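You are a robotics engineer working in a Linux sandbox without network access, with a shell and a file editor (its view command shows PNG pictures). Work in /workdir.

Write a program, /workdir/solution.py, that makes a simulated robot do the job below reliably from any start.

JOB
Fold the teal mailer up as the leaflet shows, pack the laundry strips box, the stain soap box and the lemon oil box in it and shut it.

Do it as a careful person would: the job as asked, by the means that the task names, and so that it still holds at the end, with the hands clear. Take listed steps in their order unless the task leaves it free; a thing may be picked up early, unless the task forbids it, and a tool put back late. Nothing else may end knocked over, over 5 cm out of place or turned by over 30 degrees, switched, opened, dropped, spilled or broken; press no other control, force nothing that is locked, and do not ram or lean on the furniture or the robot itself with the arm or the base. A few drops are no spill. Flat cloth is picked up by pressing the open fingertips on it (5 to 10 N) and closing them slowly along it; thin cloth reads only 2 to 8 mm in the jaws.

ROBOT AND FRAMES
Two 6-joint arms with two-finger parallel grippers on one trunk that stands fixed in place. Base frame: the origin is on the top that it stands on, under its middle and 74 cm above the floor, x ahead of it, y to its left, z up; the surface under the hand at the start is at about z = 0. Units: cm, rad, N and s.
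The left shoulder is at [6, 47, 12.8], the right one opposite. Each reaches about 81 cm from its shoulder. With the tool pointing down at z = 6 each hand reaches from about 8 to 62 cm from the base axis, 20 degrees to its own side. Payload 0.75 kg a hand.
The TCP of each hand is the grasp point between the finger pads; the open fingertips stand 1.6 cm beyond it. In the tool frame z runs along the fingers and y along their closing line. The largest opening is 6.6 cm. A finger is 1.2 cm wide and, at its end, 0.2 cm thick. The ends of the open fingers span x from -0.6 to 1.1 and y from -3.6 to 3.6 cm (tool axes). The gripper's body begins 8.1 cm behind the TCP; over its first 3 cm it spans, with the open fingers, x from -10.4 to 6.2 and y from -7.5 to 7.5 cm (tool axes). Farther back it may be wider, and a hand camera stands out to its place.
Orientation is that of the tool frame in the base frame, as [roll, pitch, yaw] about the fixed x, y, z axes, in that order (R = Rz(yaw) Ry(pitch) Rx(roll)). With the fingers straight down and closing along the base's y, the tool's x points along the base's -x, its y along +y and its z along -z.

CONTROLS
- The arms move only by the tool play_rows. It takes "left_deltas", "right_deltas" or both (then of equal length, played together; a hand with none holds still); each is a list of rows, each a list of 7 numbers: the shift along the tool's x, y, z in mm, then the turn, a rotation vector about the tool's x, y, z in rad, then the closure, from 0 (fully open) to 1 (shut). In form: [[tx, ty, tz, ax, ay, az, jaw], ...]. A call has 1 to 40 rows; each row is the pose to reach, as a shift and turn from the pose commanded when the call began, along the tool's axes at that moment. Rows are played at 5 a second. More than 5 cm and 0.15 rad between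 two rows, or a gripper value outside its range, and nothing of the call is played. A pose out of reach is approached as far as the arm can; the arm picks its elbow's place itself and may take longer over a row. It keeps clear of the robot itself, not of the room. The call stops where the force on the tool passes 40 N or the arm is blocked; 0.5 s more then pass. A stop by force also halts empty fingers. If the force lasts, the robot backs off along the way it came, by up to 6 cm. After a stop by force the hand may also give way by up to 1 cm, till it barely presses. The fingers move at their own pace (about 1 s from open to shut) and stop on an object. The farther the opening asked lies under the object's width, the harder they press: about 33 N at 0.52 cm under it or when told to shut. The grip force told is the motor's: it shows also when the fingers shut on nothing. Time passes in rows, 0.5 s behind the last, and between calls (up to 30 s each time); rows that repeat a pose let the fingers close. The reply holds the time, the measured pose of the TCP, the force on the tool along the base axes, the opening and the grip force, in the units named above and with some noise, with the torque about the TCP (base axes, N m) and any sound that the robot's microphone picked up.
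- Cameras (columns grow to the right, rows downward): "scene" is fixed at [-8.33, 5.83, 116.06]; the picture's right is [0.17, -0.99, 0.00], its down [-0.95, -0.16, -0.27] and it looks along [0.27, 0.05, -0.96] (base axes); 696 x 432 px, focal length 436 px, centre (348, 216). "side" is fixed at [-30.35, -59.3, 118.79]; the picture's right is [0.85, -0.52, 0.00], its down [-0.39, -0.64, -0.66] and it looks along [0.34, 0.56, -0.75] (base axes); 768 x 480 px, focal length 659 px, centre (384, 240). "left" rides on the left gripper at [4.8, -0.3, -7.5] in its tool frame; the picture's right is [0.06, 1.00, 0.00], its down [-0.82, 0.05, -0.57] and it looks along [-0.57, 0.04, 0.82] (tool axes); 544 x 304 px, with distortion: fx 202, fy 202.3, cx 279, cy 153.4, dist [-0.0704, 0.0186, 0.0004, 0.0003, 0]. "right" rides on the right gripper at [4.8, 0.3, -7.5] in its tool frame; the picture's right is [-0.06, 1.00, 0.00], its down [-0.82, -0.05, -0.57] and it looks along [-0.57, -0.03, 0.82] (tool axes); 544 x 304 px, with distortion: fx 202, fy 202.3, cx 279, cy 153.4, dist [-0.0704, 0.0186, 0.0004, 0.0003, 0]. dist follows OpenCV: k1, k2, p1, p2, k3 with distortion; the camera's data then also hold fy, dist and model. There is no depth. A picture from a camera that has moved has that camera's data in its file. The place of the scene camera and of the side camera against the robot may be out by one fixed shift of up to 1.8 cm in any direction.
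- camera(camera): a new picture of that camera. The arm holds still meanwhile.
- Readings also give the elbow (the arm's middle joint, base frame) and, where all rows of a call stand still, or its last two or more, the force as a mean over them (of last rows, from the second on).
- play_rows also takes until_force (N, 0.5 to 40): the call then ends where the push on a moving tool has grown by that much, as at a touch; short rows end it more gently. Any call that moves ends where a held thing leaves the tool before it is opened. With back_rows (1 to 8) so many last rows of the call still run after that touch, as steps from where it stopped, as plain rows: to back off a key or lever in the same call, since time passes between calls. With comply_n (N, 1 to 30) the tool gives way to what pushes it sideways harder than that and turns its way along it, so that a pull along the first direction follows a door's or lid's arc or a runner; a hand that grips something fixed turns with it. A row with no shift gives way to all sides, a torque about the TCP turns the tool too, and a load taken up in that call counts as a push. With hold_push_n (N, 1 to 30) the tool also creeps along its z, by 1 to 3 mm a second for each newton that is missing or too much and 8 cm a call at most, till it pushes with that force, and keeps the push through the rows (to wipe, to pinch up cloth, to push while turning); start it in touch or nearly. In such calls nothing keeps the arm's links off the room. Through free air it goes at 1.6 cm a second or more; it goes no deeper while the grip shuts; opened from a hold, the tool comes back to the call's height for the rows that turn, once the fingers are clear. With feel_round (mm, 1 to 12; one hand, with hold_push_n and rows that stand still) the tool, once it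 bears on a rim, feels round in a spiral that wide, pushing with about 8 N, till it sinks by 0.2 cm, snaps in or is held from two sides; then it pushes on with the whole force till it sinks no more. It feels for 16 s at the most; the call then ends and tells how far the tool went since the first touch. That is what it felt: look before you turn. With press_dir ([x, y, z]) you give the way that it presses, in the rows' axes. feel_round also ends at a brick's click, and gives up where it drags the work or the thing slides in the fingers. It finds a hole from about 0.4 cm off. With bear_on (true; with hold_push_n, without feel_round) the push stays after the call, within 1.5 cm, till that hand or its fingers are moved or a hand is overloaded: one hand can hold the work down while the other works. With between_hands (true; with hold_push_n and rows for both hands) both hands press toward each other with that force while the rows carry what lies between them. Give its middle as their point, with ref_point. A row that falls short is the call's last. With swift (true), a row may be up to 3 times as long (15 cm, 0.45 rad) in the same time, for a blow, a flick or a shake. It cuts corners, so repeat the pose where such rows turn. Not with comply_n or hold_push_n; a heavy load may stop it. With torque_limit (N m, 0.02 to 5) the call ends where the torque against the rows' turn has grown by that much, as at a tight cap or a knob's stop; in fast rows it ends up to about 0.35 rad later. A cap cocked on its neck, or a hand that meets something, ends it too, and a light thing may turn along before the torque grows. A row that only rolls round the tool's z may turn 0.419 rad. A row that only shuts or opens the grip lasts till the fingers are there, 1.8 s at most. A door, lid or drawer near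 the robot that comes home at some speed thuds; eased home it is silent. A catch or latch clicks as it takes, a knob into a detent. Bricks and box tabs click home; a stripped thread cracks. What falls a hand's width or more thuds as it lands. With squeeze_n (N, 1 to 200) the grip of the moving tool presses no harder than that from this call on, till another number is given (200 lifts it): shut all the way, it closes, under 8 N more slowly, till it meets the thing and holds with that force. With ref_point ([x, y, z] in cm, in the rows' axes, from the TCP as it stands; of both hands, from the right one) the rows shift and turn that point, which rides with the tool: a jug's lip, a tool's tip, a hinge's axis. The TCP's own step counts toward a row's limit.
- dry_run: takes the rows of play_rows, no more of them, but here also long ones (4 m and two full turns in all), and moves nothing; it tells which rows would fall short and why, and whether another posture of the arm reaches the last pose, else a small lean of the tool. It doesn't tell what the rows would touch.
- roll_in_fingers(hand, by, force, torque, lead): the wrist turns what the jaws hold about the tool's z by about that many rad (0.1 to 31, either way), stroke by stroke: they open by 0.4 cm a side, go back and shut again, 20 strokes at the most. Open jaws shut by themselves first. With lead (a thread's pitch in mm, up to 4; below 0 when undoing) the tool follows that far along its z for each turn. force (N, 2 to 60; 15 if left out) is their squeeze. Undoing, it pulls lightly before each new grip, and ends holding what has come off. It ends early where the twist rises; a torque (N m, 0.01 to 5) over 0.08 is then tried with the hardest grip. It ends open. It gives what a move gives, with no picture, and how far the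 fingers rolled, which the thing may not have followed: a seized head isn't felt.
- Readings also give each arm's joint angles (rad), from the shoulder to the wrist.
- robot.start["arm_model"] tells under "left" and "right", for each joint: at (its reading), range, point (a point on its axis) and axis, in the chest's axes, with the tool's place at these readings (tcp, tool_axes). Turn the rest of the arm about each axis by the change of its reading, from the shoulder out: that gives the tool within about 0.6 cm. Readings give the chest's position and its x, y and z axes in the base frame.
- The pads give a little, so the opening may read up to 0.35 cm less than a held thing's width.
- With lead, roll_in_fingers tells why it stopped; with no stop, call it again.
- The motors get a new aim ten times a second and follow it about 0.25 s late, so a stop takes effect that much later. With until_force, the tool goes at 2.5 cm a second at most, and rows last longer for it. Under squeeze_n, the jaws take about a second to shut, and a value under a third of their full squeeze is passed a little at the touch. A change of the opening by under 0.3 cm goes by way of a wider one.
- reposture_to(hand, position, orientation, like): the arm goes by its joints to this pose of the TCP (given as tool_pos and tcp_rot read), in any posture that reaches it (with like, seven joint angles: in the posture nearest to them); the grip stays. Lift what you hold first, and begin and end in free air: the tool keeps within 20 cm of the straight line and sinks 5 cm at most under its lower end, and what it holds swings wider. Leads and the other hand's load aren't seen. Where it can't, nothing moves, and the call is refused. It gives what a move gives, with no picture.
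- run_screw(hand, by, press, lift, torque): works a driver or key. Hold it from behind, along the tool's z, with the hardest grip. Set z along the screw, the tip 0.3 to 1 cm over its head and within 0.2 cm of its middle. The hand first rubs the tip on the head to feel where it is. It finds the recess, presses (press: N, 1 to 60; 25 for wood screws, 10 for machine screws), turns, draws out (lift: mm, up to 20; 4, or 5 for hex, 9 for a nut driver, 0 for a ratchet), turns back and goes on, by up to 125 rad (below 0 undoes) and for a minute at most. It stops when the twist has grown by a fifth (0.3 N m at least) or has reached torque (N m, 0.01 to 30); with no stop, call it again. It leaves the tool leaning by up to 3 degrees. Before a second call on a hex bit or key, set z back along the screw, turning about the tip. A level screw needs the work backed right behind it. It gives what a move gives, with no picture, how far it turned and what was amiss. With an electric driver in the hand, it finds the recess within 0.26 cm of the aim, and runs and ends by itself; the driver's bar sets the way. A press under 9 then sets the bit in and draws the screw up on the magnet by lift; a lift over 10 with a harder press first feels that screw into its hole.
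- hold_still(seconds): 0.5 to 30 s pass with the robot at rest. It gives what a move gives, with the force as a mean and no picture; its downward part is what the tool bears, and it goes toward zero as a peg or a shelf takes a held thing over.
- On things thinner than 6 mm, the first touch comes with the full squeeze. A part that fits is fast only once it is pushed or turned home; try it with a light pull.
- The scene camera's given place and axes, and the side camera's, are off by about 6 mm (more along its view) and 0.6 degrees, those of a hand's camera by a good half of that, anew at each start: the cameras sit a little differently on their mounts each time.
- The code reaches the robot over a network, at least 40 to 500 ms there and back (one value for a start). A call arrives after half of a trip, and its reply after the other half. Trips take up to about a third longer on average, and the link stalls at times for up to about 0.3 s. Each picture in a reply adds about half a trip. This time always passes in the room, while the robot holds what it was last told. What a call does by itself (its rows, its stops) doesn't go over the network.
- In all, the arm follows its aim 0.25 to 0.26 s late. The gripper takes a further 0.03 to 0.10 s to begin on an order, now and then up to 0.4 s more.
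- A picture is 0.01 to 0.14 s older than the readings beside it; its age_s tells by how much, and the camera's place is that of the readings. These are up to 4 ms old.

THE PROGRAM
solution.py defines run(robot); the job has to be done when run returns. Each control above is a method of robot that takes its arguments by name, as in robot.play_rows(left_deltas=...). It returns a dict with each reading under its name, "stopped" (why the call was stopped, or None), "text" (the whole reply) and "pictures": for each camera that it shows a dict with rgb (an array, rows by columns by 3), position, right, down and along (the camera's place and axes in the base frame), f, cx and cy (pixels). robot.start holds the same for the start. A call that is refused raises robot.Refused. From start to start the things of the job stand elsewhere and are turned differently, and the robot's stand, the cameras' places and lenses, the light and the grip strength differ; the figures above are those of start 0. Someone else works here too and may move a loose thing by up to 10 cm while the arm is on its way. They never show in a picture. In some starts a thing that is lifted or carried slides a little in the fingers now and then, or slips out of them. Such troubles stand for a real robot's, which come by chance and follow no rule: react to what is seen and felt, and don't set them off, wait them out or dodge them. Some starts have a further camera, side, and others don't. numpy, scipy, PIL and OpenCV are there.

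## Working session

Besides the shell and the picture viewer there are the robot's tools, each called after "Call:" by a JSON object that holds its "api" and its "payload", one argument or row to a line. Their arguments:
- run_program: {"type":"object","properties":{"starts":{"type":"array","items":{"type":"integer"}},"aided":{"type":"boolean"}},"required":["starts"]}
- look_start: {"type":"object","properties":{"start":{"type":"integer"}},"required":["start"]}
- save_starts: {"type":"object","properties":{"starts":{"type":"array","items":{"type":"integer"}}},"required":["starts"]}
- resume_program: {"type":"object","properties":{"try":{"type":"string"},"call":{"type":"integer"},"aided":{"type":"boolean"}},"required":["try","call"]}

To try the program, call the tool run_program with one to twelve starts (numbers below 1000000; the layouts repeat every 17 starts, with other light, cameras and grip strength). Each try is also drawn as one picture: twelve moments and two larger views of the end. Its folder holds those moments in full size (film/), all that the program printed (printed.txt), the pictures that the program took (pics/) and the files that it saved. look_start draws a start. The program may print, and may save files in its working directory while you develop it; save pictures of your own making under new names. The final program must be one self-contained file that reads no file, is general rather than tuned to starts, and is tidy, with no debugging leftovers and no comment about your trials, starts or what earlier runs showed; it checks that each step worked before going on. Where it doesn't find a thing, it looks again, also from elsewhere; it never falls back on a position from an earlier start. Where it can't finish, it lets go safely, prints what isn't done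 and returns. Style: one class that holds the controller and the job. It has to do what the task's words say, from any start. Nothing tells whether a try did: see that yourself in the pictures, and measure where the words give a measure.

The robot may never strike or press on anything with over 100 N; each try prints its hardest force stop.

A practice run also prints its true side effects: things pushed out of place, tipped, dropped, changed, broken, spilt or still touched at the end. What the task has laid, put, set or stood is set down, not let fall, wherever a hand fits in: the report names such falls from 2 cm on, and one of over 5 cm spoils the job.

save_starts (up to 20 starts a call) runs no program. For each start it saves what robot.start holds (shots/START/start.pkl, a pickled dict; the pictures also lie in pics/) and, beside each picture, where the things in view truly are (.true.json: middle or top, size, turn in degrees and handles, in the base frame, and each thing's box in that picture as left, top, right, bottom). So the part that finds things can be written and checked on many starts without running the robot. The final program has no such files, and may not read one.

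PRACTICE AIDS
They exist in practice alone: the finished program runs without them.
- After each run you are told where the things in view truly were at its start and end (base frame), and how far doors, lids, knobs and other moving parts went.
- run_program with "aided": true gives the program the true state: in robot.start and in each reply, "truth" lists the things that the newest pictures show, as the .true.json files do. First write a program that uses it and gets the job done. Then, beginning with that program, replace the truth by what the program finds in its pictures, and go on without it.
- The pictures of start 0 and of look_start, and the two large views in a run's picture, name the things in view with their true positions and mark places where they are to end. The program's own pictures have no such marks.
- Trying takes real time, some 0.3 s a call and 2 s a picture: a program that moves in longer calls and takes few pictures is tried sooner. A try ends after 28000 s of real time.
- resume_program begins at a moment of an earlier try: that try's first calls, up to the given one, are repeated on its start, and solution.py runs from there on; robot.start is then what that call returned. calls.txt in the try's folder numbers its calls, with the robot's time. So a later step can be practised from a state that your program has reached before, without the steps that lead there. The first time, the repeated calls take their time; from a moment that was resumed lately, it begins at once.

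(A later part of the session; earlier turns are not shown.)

```bash
cd /workdir; awk '$1>=469' runs/088_start34/log.txt | cut -c1-220 | head -40; echo; awk '$1>=370' runs/088_start48/log.txt | cut -c1-220 | head -50; cat dev/debug.py; cat tmp/lc.py; cat tmp/pic.py
```

```text
469  glance 35.8,-5.3,-61 off -0.6,0.1,0 B=83/83 Rt=80/38 Ri=27/66 eLB=82/89
503 look 35.3,-5.5,-63 off -0.5,0.2,0 B=50/52 Rt=80/37 Ri=23/68 eLB=82/81
503   plan stay c0.7 right#0/1 m0.9 r0.9 left#0/4 m1.0 r1.0
509  glance 35.4,-5.4,-63 off -0.6,0.1,0 Tk=7/0 Rt=81/37 Ri=26/68
512    hold l [-10.1    3.62   4.78] [-0.   0.6 -0.8] w 0.18 F [ 1. -0.  7.]
515  glance 35.4,-5.5,-63 off -0.6,0.1,1 B=82/83 Rt=81/37 Ri=27/68 eLB=82/88
545 look 35.1,-5.7,-64 off -0.5,0.2,0 B=50/52 Rt=80/37 Ri=24/68 eLB=82/81
545   plan stay c0.7 right#0/1 m0.9 r0.9 left#0/4 m1.0 r1.0
551  glance 35.2,-5.6,-64 off -0.6,0.1,0 Tk=7/0 Rt=82/37 Ri=27/68
554    hold l [-10.1    3.62   4.78] [-0.   0.6 -0.8] w 0.16 F [-0. -1.  7.]
557  glance 35.2,-5.7,-63 off -0.6,0.1,0 B=82/83 Rt=81/37 Ri=28/68 eLB=82/89
561   STOP play_rows stopped in row 9 (right hand): the force on the tool passed its limit at 43 N (the readings are from after the []
561 Starting the step afresh: stopped in row 9 (right hand): the force on the tool passed its limit at 43 N (the readings are from after the stop); the commanded pose is now the measured one
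576 look 35.5,-5.1,-63 off -0.5,0.2,0 B=49/49 Rt=78/28 Ri=46/71 eLB=82/81
576 Stopped, since it did not take in 4 tries. Not done: fold the right side wall; fold the left side wall; pack the laundry strips box; pack the stain soap box; pack the lemon oil box; fold the tuck flap; fold the right
576 cpu 116 peak 343 MB

374 look 41.2,0.3,-91 off 0.6,-0.1,-1 Tk=-12/0 eLF=88/86
374 == 8 fold the right side wall  cpu 58
374   plan [ 41.   0. -75.] c1.0 right#0/1 m1.0 r1.0 left#0/4 m1.0 r1.0
379  glance 41.3,0.3,-92 off 0.5,-0.1,-0 Tk=-14
382    hold r [ 2.5  -6.26  4.25] [-0.34 -0.03 -0.94] w 0.19 F [-1. -1.  2.]
392 look 41.0,-0.1,-76 off 0.6,0.0,-0 Tk=-11/0
392    slid [ 41.24   0.26 -91.48] -> [ 41.03  -0.14 -75.79] for [ 41.   0. -75.]
392   plan stay c0.8 right#0/1 m0.9 r0.9 left#0/4 m1.0 r0.8
399  glance 41.1,-0.1,-76 off 0.5,0.0,-0 Tk=-13/0
402    hold l [-10.1    3.62   4.78] [-0.   0.6 -0.8] w 0.15 F [ 0. -3.  5.]
405  glance 41.1,0.0,-74 off 0.5,-0.0,0 B=81/82 eLB=81/89
438 look 40.7,0.2,-74 off 0.6,0.1,0 F=85/83 B=51/58 Ro=51/51 Rt=80/37 Ri=24/69 eLB=83/82
438   plan stay c0.9 right#0/1 m0.9 r0.9 left#0/4 m1.0 r1.0
444  glance 40.7,0.3,-74 off 0.6,0.0,0 Rt=80/37 Ri=26/69
447    hold l [-10.1    3.62   4.78] [-0.   0.6 -0.8] w 0.16 F [ 2. -1.  2.]
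450  glance 40.9,0.6,-73 off 0.4,0.0,-0 B=81/83 Rt=79/36 Ri=27/69 eLB=84/89
454   STOP play_rows stopped in row 14 (right hand): the held thing left the tool; the commanded pose is now the measured one []
481 look 40.5,0.7,-73 off 0.6,-0.1,-0 B=51/59 Rt=81/36 Ri=25/69 eLB=85/82
481   plan stay c0.9 right#0/1 m0.9 r0.9 left#0/4 m1.0 r1.0
487  glance 40.6,0.6,-73 off 0.5,-0.0,-0 Rt=80/36 Ri=26/69
490    hold l [-10.1    3.62   4.78] [-0.   0.6 -0.8] w 0.18 F [-2.  1.  9.]
493  glance 40.8,0.9,-71 off 0.4,0.0,-1 B=82/84 Rt=79/36 Ri=27/69 eLB=84/89
497   STOP play_rows stopped in row 13 (right hand): the held thing left the tool; the commanded pose is now the measured one []
524 look 40.3,0.8,-72 off 0.6,0.0,-0 B=51/53 Rt=81/36 Ri=26/70 eLB=84/82
524   plan stay c0.9 right#0/1 m0.9 r0.9 left#0/4 m0.9 r0.9
530  glance 40.4,0.8,-72 off 0.5,0.0,0 Rt=80/36 Ri=27/70
533    hold l [-10.1    3.62   4.78] [-0.   0.6 -0.8] w 0.18 F [-1.  0.  5.]
536  glance 40.5,1.0,-70 off 0.5,-0.0,-0 B=81/84 Rt=79/36 Ri=28/70 eLB=84/88
540   STOP play_rows stopped in row 13 (right hand): the held thing left the tool; the commanded pose is now the measured one []
568 look 40.0,1.1,-70 off 0.6,-0.1,-0 B=52/54 Rt=81/36 Ri=25/70 eLB=85/82
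568 Stopped, since it did not take in 4 tries. Not done: fold the right side wall; fold the left side wall; pack the laundry strips box; pack the stain soap box; pack the lemon oil box; fold the tuck flap; fold the right
568 cpu 112 peak 367 MB
import resource, sys, json, pickle, time, traceback, os, builtins
sys.path.insert(0,'/workdir/dev')
import importlib, job
from job import *
np.set_printoptions(precision=2,suppress=True,linewidth=170)
LONG={'front':'front wall','back':'back wall','lid':'lid','tuck':'tuck flap'}; SH={'front':'F','back':'B','lid':'Lid','tuck':'Tk'}
for s,n in((1,'right'),(-1,'left')):
    c=n[0].upper()
    for k,l,sh in(('outer','outer wall',c+'o'),('top','wall top',c+'t'),('inner','inner wall',c+'i'),('front ear','front ear','e'+c+'F'),('back ear','back ear','e'+c+'B'),('wing','lid wing','w'+c)):
        LONG[k,s]=f'{n} {l}'; SH[k,s]=sh
KEEP=('picture','camera','read')
class Debug(MailerJob):
    def __init__(s,robot,out='log.txt'):
        super().__init__(robot); s.n=0; s.T={}; s.out=open(out,'w'); s.records=[]; s.fresh={}; s.t0=time.process_time(); s.told={}; s.pics=[]; s.calls=[]
        job.print=s.log
        s.note(robot.start)
    def log(s,*a): builtins.print(s.n,*a,file=s.out,flush=True)
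    def note(s,r):
        for t in r.get('truth') or []: s.T[t['name']]=t; s.fresh[t['name']]=t
    def call(s,control,**k):
        try: r=super().call(control,**k)
        except s.robot.Refused as e: s.n+=1; s.log('  REFUSED',control,str(e)[:200]); raise
        s.n+=1; s.note(s.reading); s.calls.append(dict(n=s.n,control=control,reading={kk:v for kk,v in s.reading.items() if kk not in('pictures','text')},aim=dict(s.aim),place=s.place.copy(),errors=s.errors.copy()))
        if r: s.log('  STOP',control,r[:110],[v for kk,v in s.reading.items() if 'out of reach' in kk])
        if s.reading.get('heard'): s.log('  heard',s.reading['heard'])
        return r
    def shoot(s,camera):
        real=s.robot
        class Tap:
            def camera(_,camera):
                r=real.camera(camera=camera); s.note(r); return r
        s.robot=Tap()
        try: v=super().shoot(camera)
        finally: s.robot=real
        s.n+=1; v['n']=s.n
        s.pics.append(dict(n=s.n,camera=camera,read=v['read'],picture={k:x for k,x in v['picture'].items() if k!='rgb'},png=cv2.imencode('.png',v['picture']['rgb'])[1] if CFG.get('png') else None))
        return v
    def state(s): return dict(place=s.place.copy(),angle=dict(s.angle),errors=s.errors.copy())
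    def report(s,tag):
        m=s.fresh.get('teal mailer') or s.T.get('teal mailer'); t=''
        if m:
            d=vec(*m['centre'][:2],m['yaw'])-s.place; d[2]=wrap(d[2]); t=f" off {d[0]:.1f},{d[1]:.1f},{d[2]:.0f}"+(f" tilt {m['tilt']}" if m['tilt'] else '')
        out=[]
        for k,l in LONG.items():
            tr=s.fresh.get('teal mailer '+l); e=s.angle[k]
            if tr and (abs(tr['now']-e)>6 or abs(tr['now']-s.told.get(k,0))>6): out.append(f"{SH[k]}={e:.0f}/{tr['now']:.0f}"); s.told[k]=tr['now']
            elif not tr and abs(e-s.told.get(k,0))>8: out.append(f"{SH[k]}={e:.0f}"); s.told[k]=e
        s.log(tag,f"{s.place[0]:.1f},{s.place[1]:.1f},{s.place[2]:.0f}"+t,' '.join(out))
    def track(s,views,unsure=()):
        rec=dict(ns=[v['n'] for v in views],before=s.state(),unsure=unsure,truth=dict(s.fresh)); s.records.append(rec)
        try: super().track(views,unsure)
        finally:
            rec['after']=s.state(); s.report('look' if not s.engaged and len(s.watching)==2 else ' glance')
            if CFG.get('cheat'):
                for k,l in LONG.items():
                    tr=s.fresh.get('teal mailer '+l)
                    if tr and abs(tr['now']-s.angle[k])>CFG['cheat']: s.log('  CHEAT',SH[k],f"{s.angle[k]:.0f}->{tr['now']:.0f}"); s.angle[k]=tr['now']
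            s.fresh={}
    def fit(s,views,*a,learn=False,**k):
        rec=dict(ns=[v['n'] for v in views],before=s.state(),truth=dict(s.fresh),learn=True)
        r=super().fit(views,*a,learn=learn,**k)
        if learn:
            s.records.append(rec); rec['after']=s.state(); s.report(f'calib {r[0]} {r[1]:.2f}'); s.fresh={}
            if CFG.get('verbose'): s.log('  L',s.errors[:12],'\n    R',s.errors[12:24],'\n    S',s.errors[24:])
        return r
    def free_way(s,hand,*a,**k):
        r=super().free_way(hand,*a,**k)
        if r[1]>.3: s.log(f'  tight transit {hand} {-r[1]:.1f}')
        return r
    def plan(s,works,holds,*a):
        st,ways,ex=super().plan(works,holds,*a); p=s.place if st is None else st
        s.log('  plan','stay' if st is None else st,f'c{ex:.1f}',*[f"{w.hand}#{[id(x) for x in L].index(id(w))}/{len(L)} m{w.margin:.1f} r{s.reach(w,p[None])[0]:.1f}" for w,L in zip(ways,(works,holds))])
        return st,ways,ex
    def take_hold(s,way,push):
        super().take_hold(way,push); s.log('   hold',way.hand[0],way.stages[2][-1][0],way.stages[2][-1][1][:,2],'w',s.width(way.hand),'F',np.round(s.reading[way.hand+'_force']))
    def slide(s,goal):
        a=s.place; super().slide(goal); s.log('   slid',a,'->',s.place,'for',goal)
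    def follow(s,hand,path,push=0,*a,**k):
        super().follow(hand,path,push,*a,**k)
        if CFG.get('verbose'): s.ts(hand)
    def ts(s,hand,tag=''):
        M=turn(UP,s.place[2]); P,R=forward(hand,s.joints(hand))[:2]; a,Ra,_=s.pose(hand)
        s.log('   ',tag,hand[0],np.round((P-s.place*(1,1,0))@M,1),'err',np.round((P-a)@M,2),'r',np.round(Rotation.from_matrix(R@Ra.T).as_rotvec(degrees=True)@M,1),'F',np.round(vec(*s.reading[hand+'_force'])@M),'w',s.width(hand),'g',s.reading[hand+'_gripper_force'],'F=',s.T.get('teal mailer front wall',{}).get('now'),s.T.get('teal mailer',{}).get('centre'),s.T.get('teal mailer',{}).get('yaw'))
    def snap(s,name,*cams):
        ims=[cv2.resize(s.robot.camera(camera=c)['pictures'][c]['rgb'][...,::-1],(544,304)) for c in cams]; s.n+=len(cams); cv2.imwrite(name+'.png',np.hstack(ims))
    def find_box(s,name,view,centre,span,step,floors,*a):
        b,sc=super().find_box(name,view,centre,span,step,floors,*a); t=s.T.get(name+' box')
        if span<5 or CFG.get('verbose'): s.log('  box',name,view['camera'],b,f'{sc:.2f}',*(('off',vec(*t['centre'][:2],t['yaw'],t['foot_top_z'][1])-b) if t else ()))
        return b,sc
    def save(s,name):
        d={k:v for k,v in s.__dict__.items() if k not in('robot','out','records','pics','calls','reading','survey_views','t0','snags')}
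        if d['room'] is not None: d['room']=d['room'].astype(np.float16)
        pickle.dump(d,open(name,'wb'))
    def load(s,name):
        s.__dict__.update(pickle.load(open(name,'rb'))); s.room=s.room.astype(float); s.room=np.pad(s.room,((0,0),(0,0),(0,ROOM_CELLS[2]-s.room.shape[2])),'edge'); s.ahead=1 if s.hand_at[1]=='right' else -1; s.known=s.known if len(s.known)>1 else {'lid':2.*(s.angle['back']>20),**{(k,sd):a for k,a in FINISHED.items() for sd in s.latched}}; s.scene_eye=vec(-8,6,116) if s.scene_eye is None else s.scene_eye
    def steps(s):
        def wrapped(i,what,f):
            def g():
                if i: s.save(f'cp{i:02d}.pkl')
                s.log(f'== {i} {what}  cpu {time.process_time()-s.t0:.0f}')
                f()
            return what,g
        L=[wrapped(i,*x) for i,x in enumerate(super().steps())]
        return L[CFG.get('first',0):CFG.get('last',99)+1]
CFG={}
def main(robot):
    CFG.clear(); CFG.update(json.load(open('/workdir/dev/cfg.json')))
    for job_ in CFG.pop('jobs',[]):
        run,n=job_['at']; t=[float(l.split()[1]) for l in open(f'/workdir/runs/{run}/calls.txt') if l.split()[0]==str(n)][0]
        if abs(t-robot.start['time_s'])<job_.get('tol',1.5): CFG.update(job_); CFG['load']=f"/workdir/runs/{run}/cp{job_['cp']:02d}.pkl"; CFG.setdefault('first',job_['cp']); CFG['n']=n
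    b=Debug(robot)
    try:
        if CFG.get('load'): b.load(CFG['load']); b.n=CFG.get('n',b.n); b.look()
        if CFG.get('exp'): exec(open(CFG['exp']).read(),dict(globals(),b=b))
        else: b.run()
        b.save(f"cp{min(CFG.get('last',98)+1,99):02d}.pkl")
    except Exception: b.log(traceback.format_exc()[-1500:])
    b.log(f'cpu {time.process_time()-b.t0:.0f} peak {resource.getrusage(0).ru_maxrss/1e3:.0f} MB')
    pickle.dump((b.records,b.pics,b.calls),open('records.pkl','wb'))
import sys,pickle; sys.path.insert(0,'/workdir/dev')
from job import *
_,_,calls=pickle.load(open(f'/workdir/runs/{sys.argv[1]}/records.pkl','rb')); h=sys.argv[2]; t0=0
for c in calls:
    r=c['reading']; dt=r['time_s']-t0; t0=r['time_s']
    if int(sys.argv[3])<=c['n']<=int(sys.argv[4]) and c['control']=='play_rows':
        q=np.degrees(np.delete(r[h+'_joint angles'],2))*JOINT_SIGN[h]+c['errors'][ERRORS_OF[h]][:6]; M=turn(UP,c['place'][2]); P,R=forward(h,q)[:2]; A=forward(h,c['aim'][h])[0]
        p=(P-c['place']*(1,1,0))@M; f=vec(*r[h+'_force'])@M; T={x['name'][12:]:x for x in r['truth'] if 'teal' in x['name']}
        g=lambda k:T.get(k,{}).get('now')
        print(c['n'],f"dt{dt:.1f}",p.round(1),'err',((P-A)@M).round(1),'F',f.round(),f"w{r[h+'_grip_width']} g{r[h+'_gripper_force']}",'B',g('back wall'),'L',g('lid'),'T',g('tuck flap'),'wR',g('right lid wing'),'wL',g('left lid wing'),'F',g('front wall'),T.get('',{}).get('centre'),T.get('',{}).get('yaw'),T.get('',{}).get('tilt'))
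import sys,pickle,cv2,numpy as np
ims=[]
for a in sys.argv[1:]:
    run,ns=a.split(':'); _,pics,_=pickle.load(open(f'/workdir/runs/{run}/records.pkl','rb'))
    for n in ns.split(','):
        p=min(pics,key=lambda p:abs(p['n']-int(n))); im=cv2.resize(cv2.imdecode(p['png'],1)[...,::-1],(544,304)); cv2.putText(im,f"{run} {p['n']} {p['camera']}",(5,15),0,.5,(0,0,255),1); ims.append(im)
ims+=[0*ims[0]]*(-len(ims)%2); cv2.imwrite('/workdir/tmp/a.png',np.vstack([np.hstack(ims[i:i+2]) for i in range(0,len(ims),2)]))
```

```bash
cd /workdir; cat src/d_plan.py
```

```text
    # --------------------------------------------------------- choosing where and how to do a step

    def way(self, side, stages, card, dislike=0., first=8):
        """One way to do a step with the hand on that side, rated by its gap from `card` and the table.

        Its first stage is the pose at which the hand waits. Spheres before `first` may touch the card.
        """
        poses = dense(sum(stages, []), 3, 12)
        spheres = hand_spheres(*poses)
        gaps = np.minimum(card.query(spheres)[0], spheres[..., 2] + .6) - HAND_RADII
        return Way(self.hand_at[side], stages, poses, spheres, .7 + gaps[:, first:].min() / 2, dislike)

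    def reach(self, way, places):
        """How comfortably a way can be run with the mailer at each of these places: 1 is ample."""
        points, rotations, _ = way.poses
        slack = np.concatenate([
            inverse(way.hand, placed(points, part), turn(UP, part[:, 2])[:, None] @ rotations)[1].min(-1).max(0)
            for part in np.array_split(places, len(places) // 400 + 1)])
        comfort = np.minimum(slack / 12, way.margin)
        good = comfort > -.5
        room = self.least_room(way.spheres.reshape(-1, 3), places[good], np.tile(HAND_RADII, len(points)))
        comfort[good] = np.minimum(comfort[good], .3 + room / 4)
        return comfort

    def swept(self, way, place, back=0):
        """Centres of the arm's spheres all along a way, or along its way out if drawn `back`."""
        path = self.on_table([moved(pose, back=back) for pose in sum(way.stages, [])], place)
        return arm_spheres(way.hand, self.posture(way.hand, path)[0], dense(path)[2])[::2]

    def make_room(self, way):
        """Parks the other hand clear of a way."""
        self.park(OTHER[way.hand], np.concatenate([self.swept(way, self.place, back) for back in (0, 8)]))

    def plan(self, works, holds, shape, reluctance, missed=()):
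        """The best place for the mailer (None for where it is), working way and holding way.

        The flat blank can only be dragged, not turned, and has to lie where it can be gripped later.
        `missed` holds places to which it could not be slid.
        """
        flat = self.angle['front'] < 12
        yaws = [self.place[2]] if flat else -90 * self.ahead + np.arange(-45, 46, 15)
        places = vec(self.place, *product(6 + self.ahead * np.arange(10, 42, 2.5), np.arange(-35, 36, 2.5), yaws))
        free = self.least_room(np.unique(np.rint(shape / CELL), axis=0) * CELL, places)
        keep = np.r_[True, free[1:] > min(0, free.max() - 2)]
        places, free = places[keep], free[keep]
        cost = np.r_[0, reluctance + .01 * length(wrap(places[1:] - self.place) * (1, 1, .2))]
        for place in missed:
            cost[1:] += length(wrap(places[1:] - place) * (1, 1, .7)) < 10
        limit = np.minimum(1, .5 + free / 5)
        if flat:
            limit = np.minimum(limit, .1 + np.max([self.reach(way, places) for way in self.grips(20)], axis=0))
        comfort = np.minimum([self.reach(way, places) for way in works], limit)[:, None]
        cost = cost + vec(*(way.dislike for way in works))[:, None, None]
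        if holds:
            apart = [[gap_between(work.spheres, hold.spheres, HAND_RADII) / 2 if work.hand != hold.hand else -9
                      for hold in holds] for work in works]
            comfort = np.minimum(np.minimum(comfort, [self.reach(way, places) for way in holds]),
                                 np.array(apart)[..., None])
            cost = cost + vec(*(way.dislike for way in holds))[:, None]
        best, card = (-np.inf,), cKDTree(shape)
        for rank in np.argsort((cost - comfort).ravel())[:200]:
            work, hold, place = choice = np.unravel_index(rank, comfort.shape)
            if comfort[choice] - cost[choice] < best[0] + .03:
                break
            ways = [works[work]] + holds[hold:hold + 1]
            arms = [self.swept(way, places[place]) for way in ways]
            forearms = (np.concatenate(arms)[:, -5:] - places[place] * (1, 1, 0)) @ turn(UP, places[place, 2])
            exact = min(comfort[choice], (card.query(forearms)[0].min() - ARM_RADII[-1]) / 2,
                        gap_between(*arms, ARM_RADII) / 2 if holds else 1)
            best = max(best, (exact - cost[choice], exact, place, ways), key=lambda option: option[0])
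        _, exact, place, ways = best
        if exact < -.3:
            raise RuntimeError('the hands have no room for it')
        return places[place] if place else None, ways, exact

    def arrange(self, make):
        """Slides the mailer to where a step can be done. `make` gives the ways and the card's shape."""
        missed = []
        for slides in range(8):
            station, ways, _ = self.plan(*make(), .3 + .1 * slides, missed)
            if station is None:
                return ways
            before = self.place
            self.slide(station)
            if length(wrap(self.place - before) * (1, 1, .35)) < min(3, length(wrap(self.place - station) * (1, 1, .35))):
                missed.append(station)
        raise InterruptedError('the mailer does not stay where it is put')

    def set_up(self, make, push=8):
        """Readies the mailer and both hands for a step and takes hold, if with a push; gives the chosen ways."""
        work, *holds = ways = self.arrange(make)
        for way in ways:
            self.make_room(way)
        for way in ways[::-1]:
            self.approach(way.hand, self.on_table(sum(way.stages, [])))
        self.glance()
        for hold in holds if push else ():
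            self.take_hold(hold, push)
        self.engaged.append(work.hand)
        return ways

    def take_hold(self, way, push):
        """Runs the second stage, pinches if the third is a pinch, and runs the third bearing down."""
        _, reach, bear = way.stages[:3]
        self.engaged.append(way.hand)
        self.work(way.hand, reach, step=2)
        if bear[0][2] < reach[-1][2]:
            self.pinch(way.hand)
            self.work(way.hand, bear, push=push, step=.5)
        else:
            self.bear_down(way.hand, bear, push)

    def bear_down(self, hand, path, push):
        """Sets the fingertips down, then presses; tells how far above the path's end they met the card."""
        self.work(hand, path + [moved(path[-1], -.15 * UP)], step=.3)
        self.work(hand, path[-1:], push=push / 2)
        rise = UP * np.clip(forward(hand, self.joints(hand))[0] - self.on_table(path)[-1][0], -.6, .6)
        self.work(hand, [moved(path[-1], rise)], push=push)
        return rise

    def pinch(self, hand):
        self.jaws(hand, 0)
        if self.width(hand) < .08:
            raise InterruptedError('the fingers closed on nothing')

    # -------------------------------------------------------------------- ways to hold the mailer

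    def presses(self, spots, shape, trailing=None):
        """Ways to press on flat card with the shut fingertips; `spots` holds (side, u, v).

        Fingers that drag the card lean toward the azimuth `trailing`, or friction wedges the soft arm.
        """
        ways, card = [], cKDTree(shape[shape[:, 2] > 1.2])
        for (side, u, v), lean, roll in product(spots, (0, 15, 30, 45), range(0, 360, 45)):
            azimuths = 90 - side * vec(90, 40, 140) if trailing is None else [trailing]
            for azimuth in azimuths[:3 if lean else 1]:
                touch = vec(u, v, 2 * MID), tool(-slope(azimuth, 90 - lean), slope(roll, 0)), 0.
                ways.append(self.way(side, [[moved(touch, UP, back=10)], [moved(touch, UP)], [touch]], card,
                                     lean / 400 if trailing is None else abs(lean - 32) / 40, 2))
        return sorted(ways, key=lambda way: way.dislike - min(way.margin, 1))[:160]

    def pinches(self, side, pose, card, onward=(), dislike=0., last=()):
        """The way to pinch card at this pose and go on from there, with a last stage for later."""
        stages = [[moved(pose, back=8, opening=3.5)], [moved(pose, opening=3.5)], [pose, *onward], list(last)]
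        return self.way(side, stages, card, dislike, 4)

    @staticmethod
    def scoop(at, front):
        """Stages that get the fingers round the front wall, even a low one, and the angle it then has."""
        entry = max(front, 46)
        edge = on_wall(front, FRONT_WALL) - np.interp(front, (30, 46), (.4, 0)) * outside(entry)
        depth = min(2.8, (edge[1] - 1.55) / sin(entry))
        return [[at(edge + 6 * along(entry) + (0, 2), entry, 3.2)],
                [at(edge + 1.5 * along(entry), entry, 3.2), at(edge - depth * along(entry), entry, 3.2),
                 at(on_wall(entry, 4.1), entry, np.interp(front, (30, 46), (1, 3.2)))]], entry

    def front_holds(self, sides, across, front, lowered=92, slants=(20, 0, 35)):
        """Ways to pinch the front wall; a raised one is held at `lowered` and left upright at the end."""
        card, ways = cKDTree(self.card(without=['front', *product(['front ear'], SIDES)])), []
        for side, flip, slant in product(sides, SIDES, slants):
            at = partial(section(vec(side * across, -HALF_V, 0), V, flip), slant=side * slant)
            stages, entry = self.scoop(at, front)
            first, held, last = (at(on_wall(angle, 4.1), angle)
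                                 for angle in ((entry, lowered, 92) if entry > 70 else [entry] * 3))
            ways.append(self.way(side, stages + [[first, held], [last]], card, abs(slant - 20) / 400, 4))
        return ways

    def wall_holds(self, sides, coming=({},)):
        """Ways to pinch a finished side wall from above, clear of the card at the `coming` hinge angles."""
        ways = []
        for side, flip, (v, slant) in product(sides, SIDES, ((-1.3, 25), (.5, 45), (-2, 10))):
            card = cKDTree(np.concatenate([self.card(angles, product(FINISHED, [side])) for angles in coming]))
            pose = section(vec(side * 9.95, v, 0), -side * U, flip)
            ways.append(self.pinches(side, pose(vec(0, 4.2), 90, slant=-side * slant), card))
        return ways

    def grips(self, front):
        """Ways to take the mailer firmly, so that it can be slid and turned."""
        if self.latched:
            return self.wall_holds(self.latched)
        return [way for across in (2.5, -2.5, 6, -5)
                for way in self.front_holds(SIDES, across, front, slants=(20, 0, 35, -28))]

    def ear_holds(self, side):
        """Ways to pinch a back ear and stand the back wall upright with it."""
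        card, ways = cKDTree(self.card(without=[('back ear', side)])), []
        for lean, flip in product((45, 30), SIDES):
            flat = (vec(side * 10.1, HALF_V + 4.2, MID + 3.4), tool(-slope(90, lean), -flip * UP), 0.)
            grip, *onward = (swung(flat, PANELS['back'][1], U, angle)
                             for angle in (*np.linspace(self.angle['back'], 82, 5), 92))
            ways.append(self.pinches(side, grip, card, onward[:-1], (45 - lean) / 150 + (flip < 0) / 10, onward[-1:]))
        return ways

    # ------------------------------------------------------------------------- sliding the mailer

    def route(self, goal, turning):
        """Places from the present one to the goal, along which the card keeps off everything else."""
        outline = self.card()[:len(EDGE)][EDGE_IS_CUT]

        def rated(stops):
            places = np.concatenate([np.linspace(a, b, int(length((b - a) * (1, 1, .35)) / 1.2) + 2)[1:]
                                     for a, b in zip(stops, stops[1:])])
            points = placed(outline, places)
            by_robot = (length(points[..., None, :2] - FEET[:, :2]) < FEET[:, 2] + 5).any(-1)
            crowding = np.maximum(3.2 - self.room_at(points), 0) ** 2 * np.where(by_robot, .2, 3)
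            return crowding.max(-1).sum() + length(np.diff(stops, axis=0) * (1, 1, .35)).sum(), stops, places

        best = rated(np.linspace(self.place, self.place + wrap(goal - self.place) * (1, 1, turning), 4))
        for spread in np.geomspace(1.5, .15, 250):
            shares = np.r_[0, self.random.uniform(0, 1, 2), 0]
            change = np.outer(shares, spread * self.random.normal(0, (6, 6, 16 * turning)))
            best = min(best, rated(best[1] + change), key=lambda option: option[0])
        return np.r_[[self.place], best[2]]

    def farthest(self, ways, route):
        """The way of holding that gets farthest along a route, and that part of the route."""
        def rated(way):
            ends = [self.on_table([way.stages[0][0], way.stages[2][0]], place) for place in route]
            points, rotations = (np.array([[pose[part] for pose in end] for end in ends]) for part in (0, 1))
            slack = inverse(way.hand, points.swapaxes(0, 1), rotations.swapaxes(0, 1))[1].min(1)
            comfort = np.minimum(np.minimum.accumulate(slack, -1).max(0) / 12, self.reach(way, route))
            comfort = np.minimum.accumulate(np.minimum(comfort, 1))
            worth = np.where(comfort > .1, np.linspace(0, 2, len(route)), -9) + comfort - way.dislike
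            return worth.max(), way, route[:np.argmax(worth) + 1]

        return max(map(rated, ways), key=lambda option: option[0])[1:]

    def slide(self, goal):
        """Slides the mailer toward the goal, as far as one hold of it allows, and looks where it is."""
        route, push = [], 0
        if self.angle['front'] > 12:
            way, route = self.farthest(self.grips(self.angle['front']), self.route(goal, True))
        if len(route) < 2 and not self.latched:
            spots = [(side, u, v) for side in SIDES for u, v in ((0, 2), (6 * side, 2), (-6 * side, 2), (0, 19))]
            spots = [spot for spot in spots if spot[2] < HALF_V or self.angle['back'] < 5]
            heading = atan2(*self.unplaced(goal)[1::-1])
            (way, route), push = self.farthest(self.presses(spots, self.card(), heading), self.route(goal, False)), 9
        if len(route) < 2:
            raise RuntimeError('neither hand can slide the mailer')
        path = self.on_table(sum(way.stages, []))
        path += [self.on_table(way.stages[2][-1:], place)[0] for place in route[1:]]
        joints = self.posture(way.hand, path + [moved(path[-1], back=8)])[0]
        self.park(OTHER[way.hand], arm_spheres(way.hand, joints, WIDE))
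        self.approach(way.hand, path)
        self.glance()
        self.take_hold(way, push)
        point, rotation, opening = self.pose(way.hand)
        grip = [(self.unplaced(point), turn(UP, -self.place[2]) @ rotation, opening)]
        route = route + np.linspace(self.place - route[0], np.zeros(3), len(route))
        path = [self.on_table(grip, place)[0] for place in route]
        try:
            friction = .5 * push * unit(np.gradient([pose[0] for pose in path], axis=0))
            self.follow(way.hand, path, push, thrust=friction)
        finally:
            point, rotation = forward(way.hand, self.joints(way.hand))[:2]
            misses = [length(pose[0] - point) + 5 * abs(pose[1] - rotation).max() for pose in path]
            self.place = route[np.argmin(misses)]
        self.follow(way.hand, [moved(self.pose(way.hand), (point - self.pose(way.hand)[0]) * (1, 1, 0))], push / 2)
        self.withdraw(way.hand)
        self.look()
```

```bash
cd /workdir; cat src/b_arms.py
```

```text
class MailerJob:
    """Controller and job.

    A step that is interrupted or doesn't take is let go of, looked at and tried again
    (InterruptedError); one that can't be done ends the job (RuntimeError).
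    """

    def __init__(self, robot):
        self.robot, self.reading = robot, robot.start
        self.snags = InterruptedError, robot.Refused
        self.random = np.random.default_rng(0)
        self.errors = np.zeros(len(ERROR_SPREAD))
        self.certainty = np.diag(ERROR_SPREAD ** -2.)
        self.aim = {hand: self.joints(hand) for hand in HANDS}
        self.opening = {hand: self.width(hand) for hand in HANDS}
        self.last_way = {hand: np.zeros(6) for hand in HANDS}
        self.sent = {}               # TCP pose last commanded
        self.watching = {}           # place of the mailer that a parked hand looks at
        self.engaged = []            # hands that are at or in the work
        self.clicked = False
        self.place = np.zeros(3)
        self.angle = dict.fromkeys(HINGES, 0.)
        self.known = {'lid': 0.}     # hinge angles that need no measuring
        self.latched = []            # sides whose wall is finished
        self.boxes = {}              # name: x, y, yaw, height of the top
        self.packed = {}             # name: u, v, yaw in the mailer
        self.casts = {camera: [] for camera in ('scene', *HANDS)}
        self.survey_views = []
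        self.scene_eye = None
        self.room = None             # distance from everything else on the table
        self.ahead = 1               # whether the table lies ahead of the robot or behind it
        self.hand_at = None          # the hand on each side of the mailer

    # ------------------------------------------------------------------------------- moving an arm

    def call(self, control, **arguments):
        self.reading = getattr(self.robot, control)(**arguments)
        self.clicked |= 'click' in str(self.reading.get('heard'))
        short = any('out of reach' in key for key in self.reading)
        return self.reading.get('stopped') or ('a pose was out of reach' if short else None)

    def width(self, hand):
        return self.reading[hand + '_grip_width']

    def offsets(self, hand):
        return self.errors[ERRORS_OF[hand]][:6]

    def joints(self, hand):
        """The arm's true joint angles."""
        read = np.degrees(np.delete(self.reading[hand + '_joint angles'], 2))
        return read * JOINT_SIGN[hand] + self.offsets(hand)

    def pose(self, hand):
        """The pose that the hand was last sent to."""
        return *forward(hand, self.aim[hand])[:2], self.opening[hand]

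    def command(self, hand, joints, forces=0 * UP):
        """TCP poses to send so that the soft arm truly passes these joint angles, exerting these forces."""
        tip, rotation, pivots, axes = forward(hand, joints)

        def torque(point, force):
            return dot(axes, np.cross(point[:, None] - pivots, force[..., None, :])) / 100

        weight = (torque(pivots[:, 1:3].mean(1), -7.8 * UP) * (1, 1, 0, 0, 0, 0)
                  + torque(pivots[:, 2:4].mean(1), -6.9 * UP) * (1, 1, 1, 0, 0, 0)
                  + torque(tip + rotation @ vec(-.8, 0, -13.6), -8.8 * UP))
        ways = []
        for row in joints:
            self.last_way[hand] = np.clip(self.last_way[hand] + (row - self.aim[hand]) / .17, -1, 1)
            self.aim[hand] = row
            ways.append(self.last_way[hand])
        tip, rotation, _, _ = forward(hand, (
            joints - self.offsets(hand) - SAG_PER_WEIGHT * weight + GIVE_PER_PUSH * torque(tip, forces)
            + ways * (FRICTION + FRICTION_PER_WEIGHT * abs(weight))))
        return tip - TCP_TO_TIP * rotation[..., 2], rotation

    def reposture(self, hand, joints, splits=2):
        """Moves straight in joint space, in halves where the robot won't do it at once."""
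        start = self.aim[hand]
        (point,), (rotation,) = self.command(hand, joints[None])
        try:
            stopped = self.call('reposture_to', hand=hand, position=point.tolist(),
                                orientation=Rotation.from_matrix(rotation).as_euler('xyz').tolist(),
                                like=np.insert(np.radians(joints * JOINT_SIGN[hand]), 2, 0).tolist())
        except self.robot.Refused:
            self.aim[hand] = start
            if not splits:
                raise
            half = (start + joints) / 2
            half[4] = np.copysign(max(abs(half[4]), 18), half[4])
            self.reposture(hand, half, splits - 1)
            self.reposture(hand, joints, splits - 1)
            return
        self.sent[hand] = point, rotation
        if stopped:
            self.aim[hand] = self.joints(hand)
            raise InterruptedError(stopped)

    def follow(self, hand, path, push=0, step=1.5, fragile=False, thrust=0 * UP):
        """Runs a path of the base frame, pressing down with `push` newtons where it touches.

        `thrust` is a further force for each pose. Card that slips from the fingers is no reason to
        stop, unless the load is `fragile`.
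        """
        self.watching.pop(hand, None)
        efforts = np.c_[[pose[2] for pose in path], np.broadcast_to(thrust - push * UP, (len(path), 3))]
        poses = [(*self.pose(hand)[:2], np.r_[self.opening[hand], efforts[0, 1:]]),
                 *((*pose[:2], effort) for pose, effort in zip(path, efforts))]
        points, rotations, efforts = (part[1:] for part in dense(poses, step, 4.5))
        openings, forces = efforts[:, 0], efforts[:, 1:]
        joints = min(inverse(hand, points, rotations)[0], key=lambda way: length(way[0] - self.aim[hand]))
        commands = zip(*self.command(hand, joints, forces), np.c_[openings, np.arange(len(joints))])
        commands = dense([(*self.sent[hand], vec(self.opening[hand], 0)), *commands], 4.5, 8)
        for first in range(1, len(commands[0]), 40):
            (origin, axes), (shifts, turns, jaws) = self.sent[hand], (part[first:first + 40] for part in commands)
            deltas = np.c_[(shifts - origin) @ axes * 10, Rotation.from_matrix(axes.T @ turns).as_rotvec(),
                           np.clip(1 - jaws[:, 0] / WIDE, 0, 1)]
            stopped = self.call('play_rows', **{hand + '_deltas': deltas.tolist()})
            self.sent[hand], self.opening[hand] = (shifts[-1], turns[-1]), jaws[-1, 0]
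            if stopped:
                row = re.search(r'row (\d+)', stopped)
                self.opening[hand], reached = jaws[min(int(row.group(1)), len(jaws)) - 1 if row else -1]
                if fragile or 'left the tool' not in stopped or OTHER[hand] + ' hand' in stopped:
                    raise InterruptedError(stopped)
                self.reposture(hand, self.joints(hand))
                rest = slice(int(reached), None)
                self.follow(hand, list(zip(points, rotations, openings))[rest], 0, step, thrust=forces[rest])
                return

    def work(self, hand, path, thrust=0 * UP, **manner):
        """Runs a path of the mailer's frame."""
        self.follow(hand, self.on_table(path), thrust=thrust @ turn(UP, -self.place[2]), **manner)

    def on_table(self, path, place=None):
        place = self.place if place is None else place
        return [(placed(point[None], place)[0], turn(UP, place[2]) @ rotation, opening)
                for point, rotation, opening in path]

    def unplaced(self, points):
        """Points of the base frame in the mailer's frame."""
        return (points - self.place * (1, 1, 0)) @ turn(UP, self.place[2])

    def jaws(self, hand, opening, squeeze=200):
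        row = [0.] * 6 + [float(np.clip(1 - opening / WIDE, 0, 1))]
        stopped = self.call('play_rows', **{hand + '_deltas': [row, row]}, squeeze_n=squeeze)
        self.opening[hand] = min(opening, WIDE)
        if stopped and 'left the tool' not in stopped:
            raise InterruptedError(stopped)
        if stopped:
            self.reposture(hand, self.aim[hand])

    def withdraw(self, hand, distance=8):
        """Stops pressing, lets go of whatever is in the jaws and draws the fingers out."""
        if self.width(hand) > self.opening[hand] + .1:
            self.follow(hand, [self.pose(hand)])
            self.jaws(hand, self.width(hand) + 3)
        pose = moved(self.pose(hand), .5 * UP)
        self.follow(hand, [pose, moved(pose, back=distance)], step=2.5)
        self.engaged.remove(hand)

    def let_go(self):
        """After a mishap: takes the hands out from wherever they have got to."""
        for hand in self.engaged[::-1]:
            for _ in range(3):
                try:
                    self.reposture(hand, self.joints(hand))
                    self.withdraw(hand)
                    break
                except self.snags as snag:
                    print(f'The {hand} hand met something on its way out: {snag}')
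        self.engaged = []
        self.watching = {}

    # ------------------------------------------------------------------------- keeping out of harm

    def card(self, angles=None, without=()):
        """Points all over the mailer in its own frame, optionally with other hinge angles."""
        points = folded(panel_frames({**self.angle, **(angles or {})}), CARD, CARD_PANEL)
        return points[~np.isin(CARD_PANEL, [NAMES.index(name) for name in without])]

    def room_at(self, points):
        cells = np.clip(np.rint((points - ROOM_CORNER) / CELL).astype(int), 0, np.subtract(ROOM_CELLS, 1))
        return self.room[cells[..., 0], cells[..., 1], cells[..., 2]]

    def least_room(self, points, places, radii=0):
        """For each place, the least gap between spheres of the mailer's frame and the rest of the room."""
        parts = np.array_split(places, len(places) * len(points) // 100000 + 1)
        return np.concatenate([(self.room_at(placed(points, part)) - radii).min(-1) for part in parts])

    def clearance(self, hand, opening, coming=()):
        """Function that tells how far the arm at given joint angles stays from all it could hit.

        `coming` holds the other arm's spheres at poses that it is about to take.
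        """
        card = cKDTree(placed(self.card(), self.place))
        other = np.concatenate([arm_spheres(OTHER[hand], self.aim[OTHER[hand]], self.opening[OTHER[hand]]),
                                *coming[::len(coming) // 14 + 1]])

        def gap(joints):
            centres = arm_spheres(hand, joints, opening)
            apart = (cdist(centres.reshape(-1, 3), other) - np.resize(ARM_RADII, len(other))).min(-1)
            apart = apart.reshape(centres.shape[:-1]) - 1
            room = np.minimum(self.room_at(centres), length(centres - HEAD_AT) - HEAD_RADIUS)
            room[..., -3:] = np.inf                      # the elbow is always over the arm's own foot
            nearest = np.minimum.reduce([card.query(centres)[0] - .3, apart, room, centres[..., 2] - 1])
            return (nearest - ARM_RADII).min(-1)
        return gap

    def free_way(self, hand, goal, opening, margin, straight):
        """Postures by which the arm gets to the goal through free air, and by how much it lacks the margin."""
        start, gap = self.aim[hand], self.clearance(hand, opening)

        def safety(way):
            joints = np.concatenate([np.linspace(a, b, int(abs(b - a).max() / 5) + 8)
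                                     for a, b in zip(way, way[1:])])
            gaps, travel = gap(joints), np.r_[0, np.cumsum(length(np.diff(forward(hand, joints)[0], axis=0)))]
            from_ends = np.minimum(gaps[0] + .25 * travel, gaps[-1] + .25 * (travel[-1] - travel)) - .4
            return (gaps - np.minimum(from_ends, margin)).min()

        def detour(point, spread):
            via = point + spread * (self.random.normal(0, (12, 10, 12, 12, 12, 20)) - (0, 14, 0, 0, 0, 0))
            via[4] = np.copysign(max(abs(via[4]), 18), via[4])
            return np.clip(via, JOINT_LOW + 5, JOINT_HIGH - 5)

        best = safety([start, goal]) if straight else -np.inf, [start, goal]
        for spread in np.linspace(.4, 2, 150):
            if best[0] >= 0:
                break
            shares = ([.5], [.15], [.85], [0, 1], [.1, .5, .9])[self.random.integers(5)]
            way = [start, *(detour(start + (goal - start) * share, spread) for share in shares), goal]
            if inverse(hand, *forward(hand, np.array(way[1:-1]))[:2])[1].max(0).min() > -5:
                best = max(best, (safety(way), way), key=lambda option: option[0])
        return best[1][1:], -best[0]

    def transit(self, hand, goal, opening=None, margin=2.5):
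        """Takes the arm to the given joint angles, by another way if the robot refuses one."""
        opening = self.opening[hand] if opening is None else opening
        self.watching.pop(hand, None)
        for refusals in range(4):
            widest = max(opening, self.opening[hand], self.width(hand))
            try:
                for joints in self.free_way(hand, goal, widest, margin, not refusals)[0]:
                    self.reposture(hand, joints)
                break
            except self.robot.Refused:
                if refusals == 3:
                    raise
        if abs(opening - self.opening[hand]) > .05:
            self.jaws(hand, opening)

    def posture(self, hand, path):
        """Joint angles along a path of the base frame, in the better wrist posture, and their slack."""
        joints, slack = inverse(hand, *dense(path)[:2])
        slack = slack.min(-1)
        better = np.argmax(np.minimum(slack, 15) - .005 * length(joints[:, 0] - self.aim[hand]))
        return joints[better], slack[better]

    def approach(self, hand, path):
        """Brings the hand to the first pose of a path, in a posture from which it can run it all."""
        self.transit(hand, self.posture(hand, path)[0][0], path[0][2])
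```

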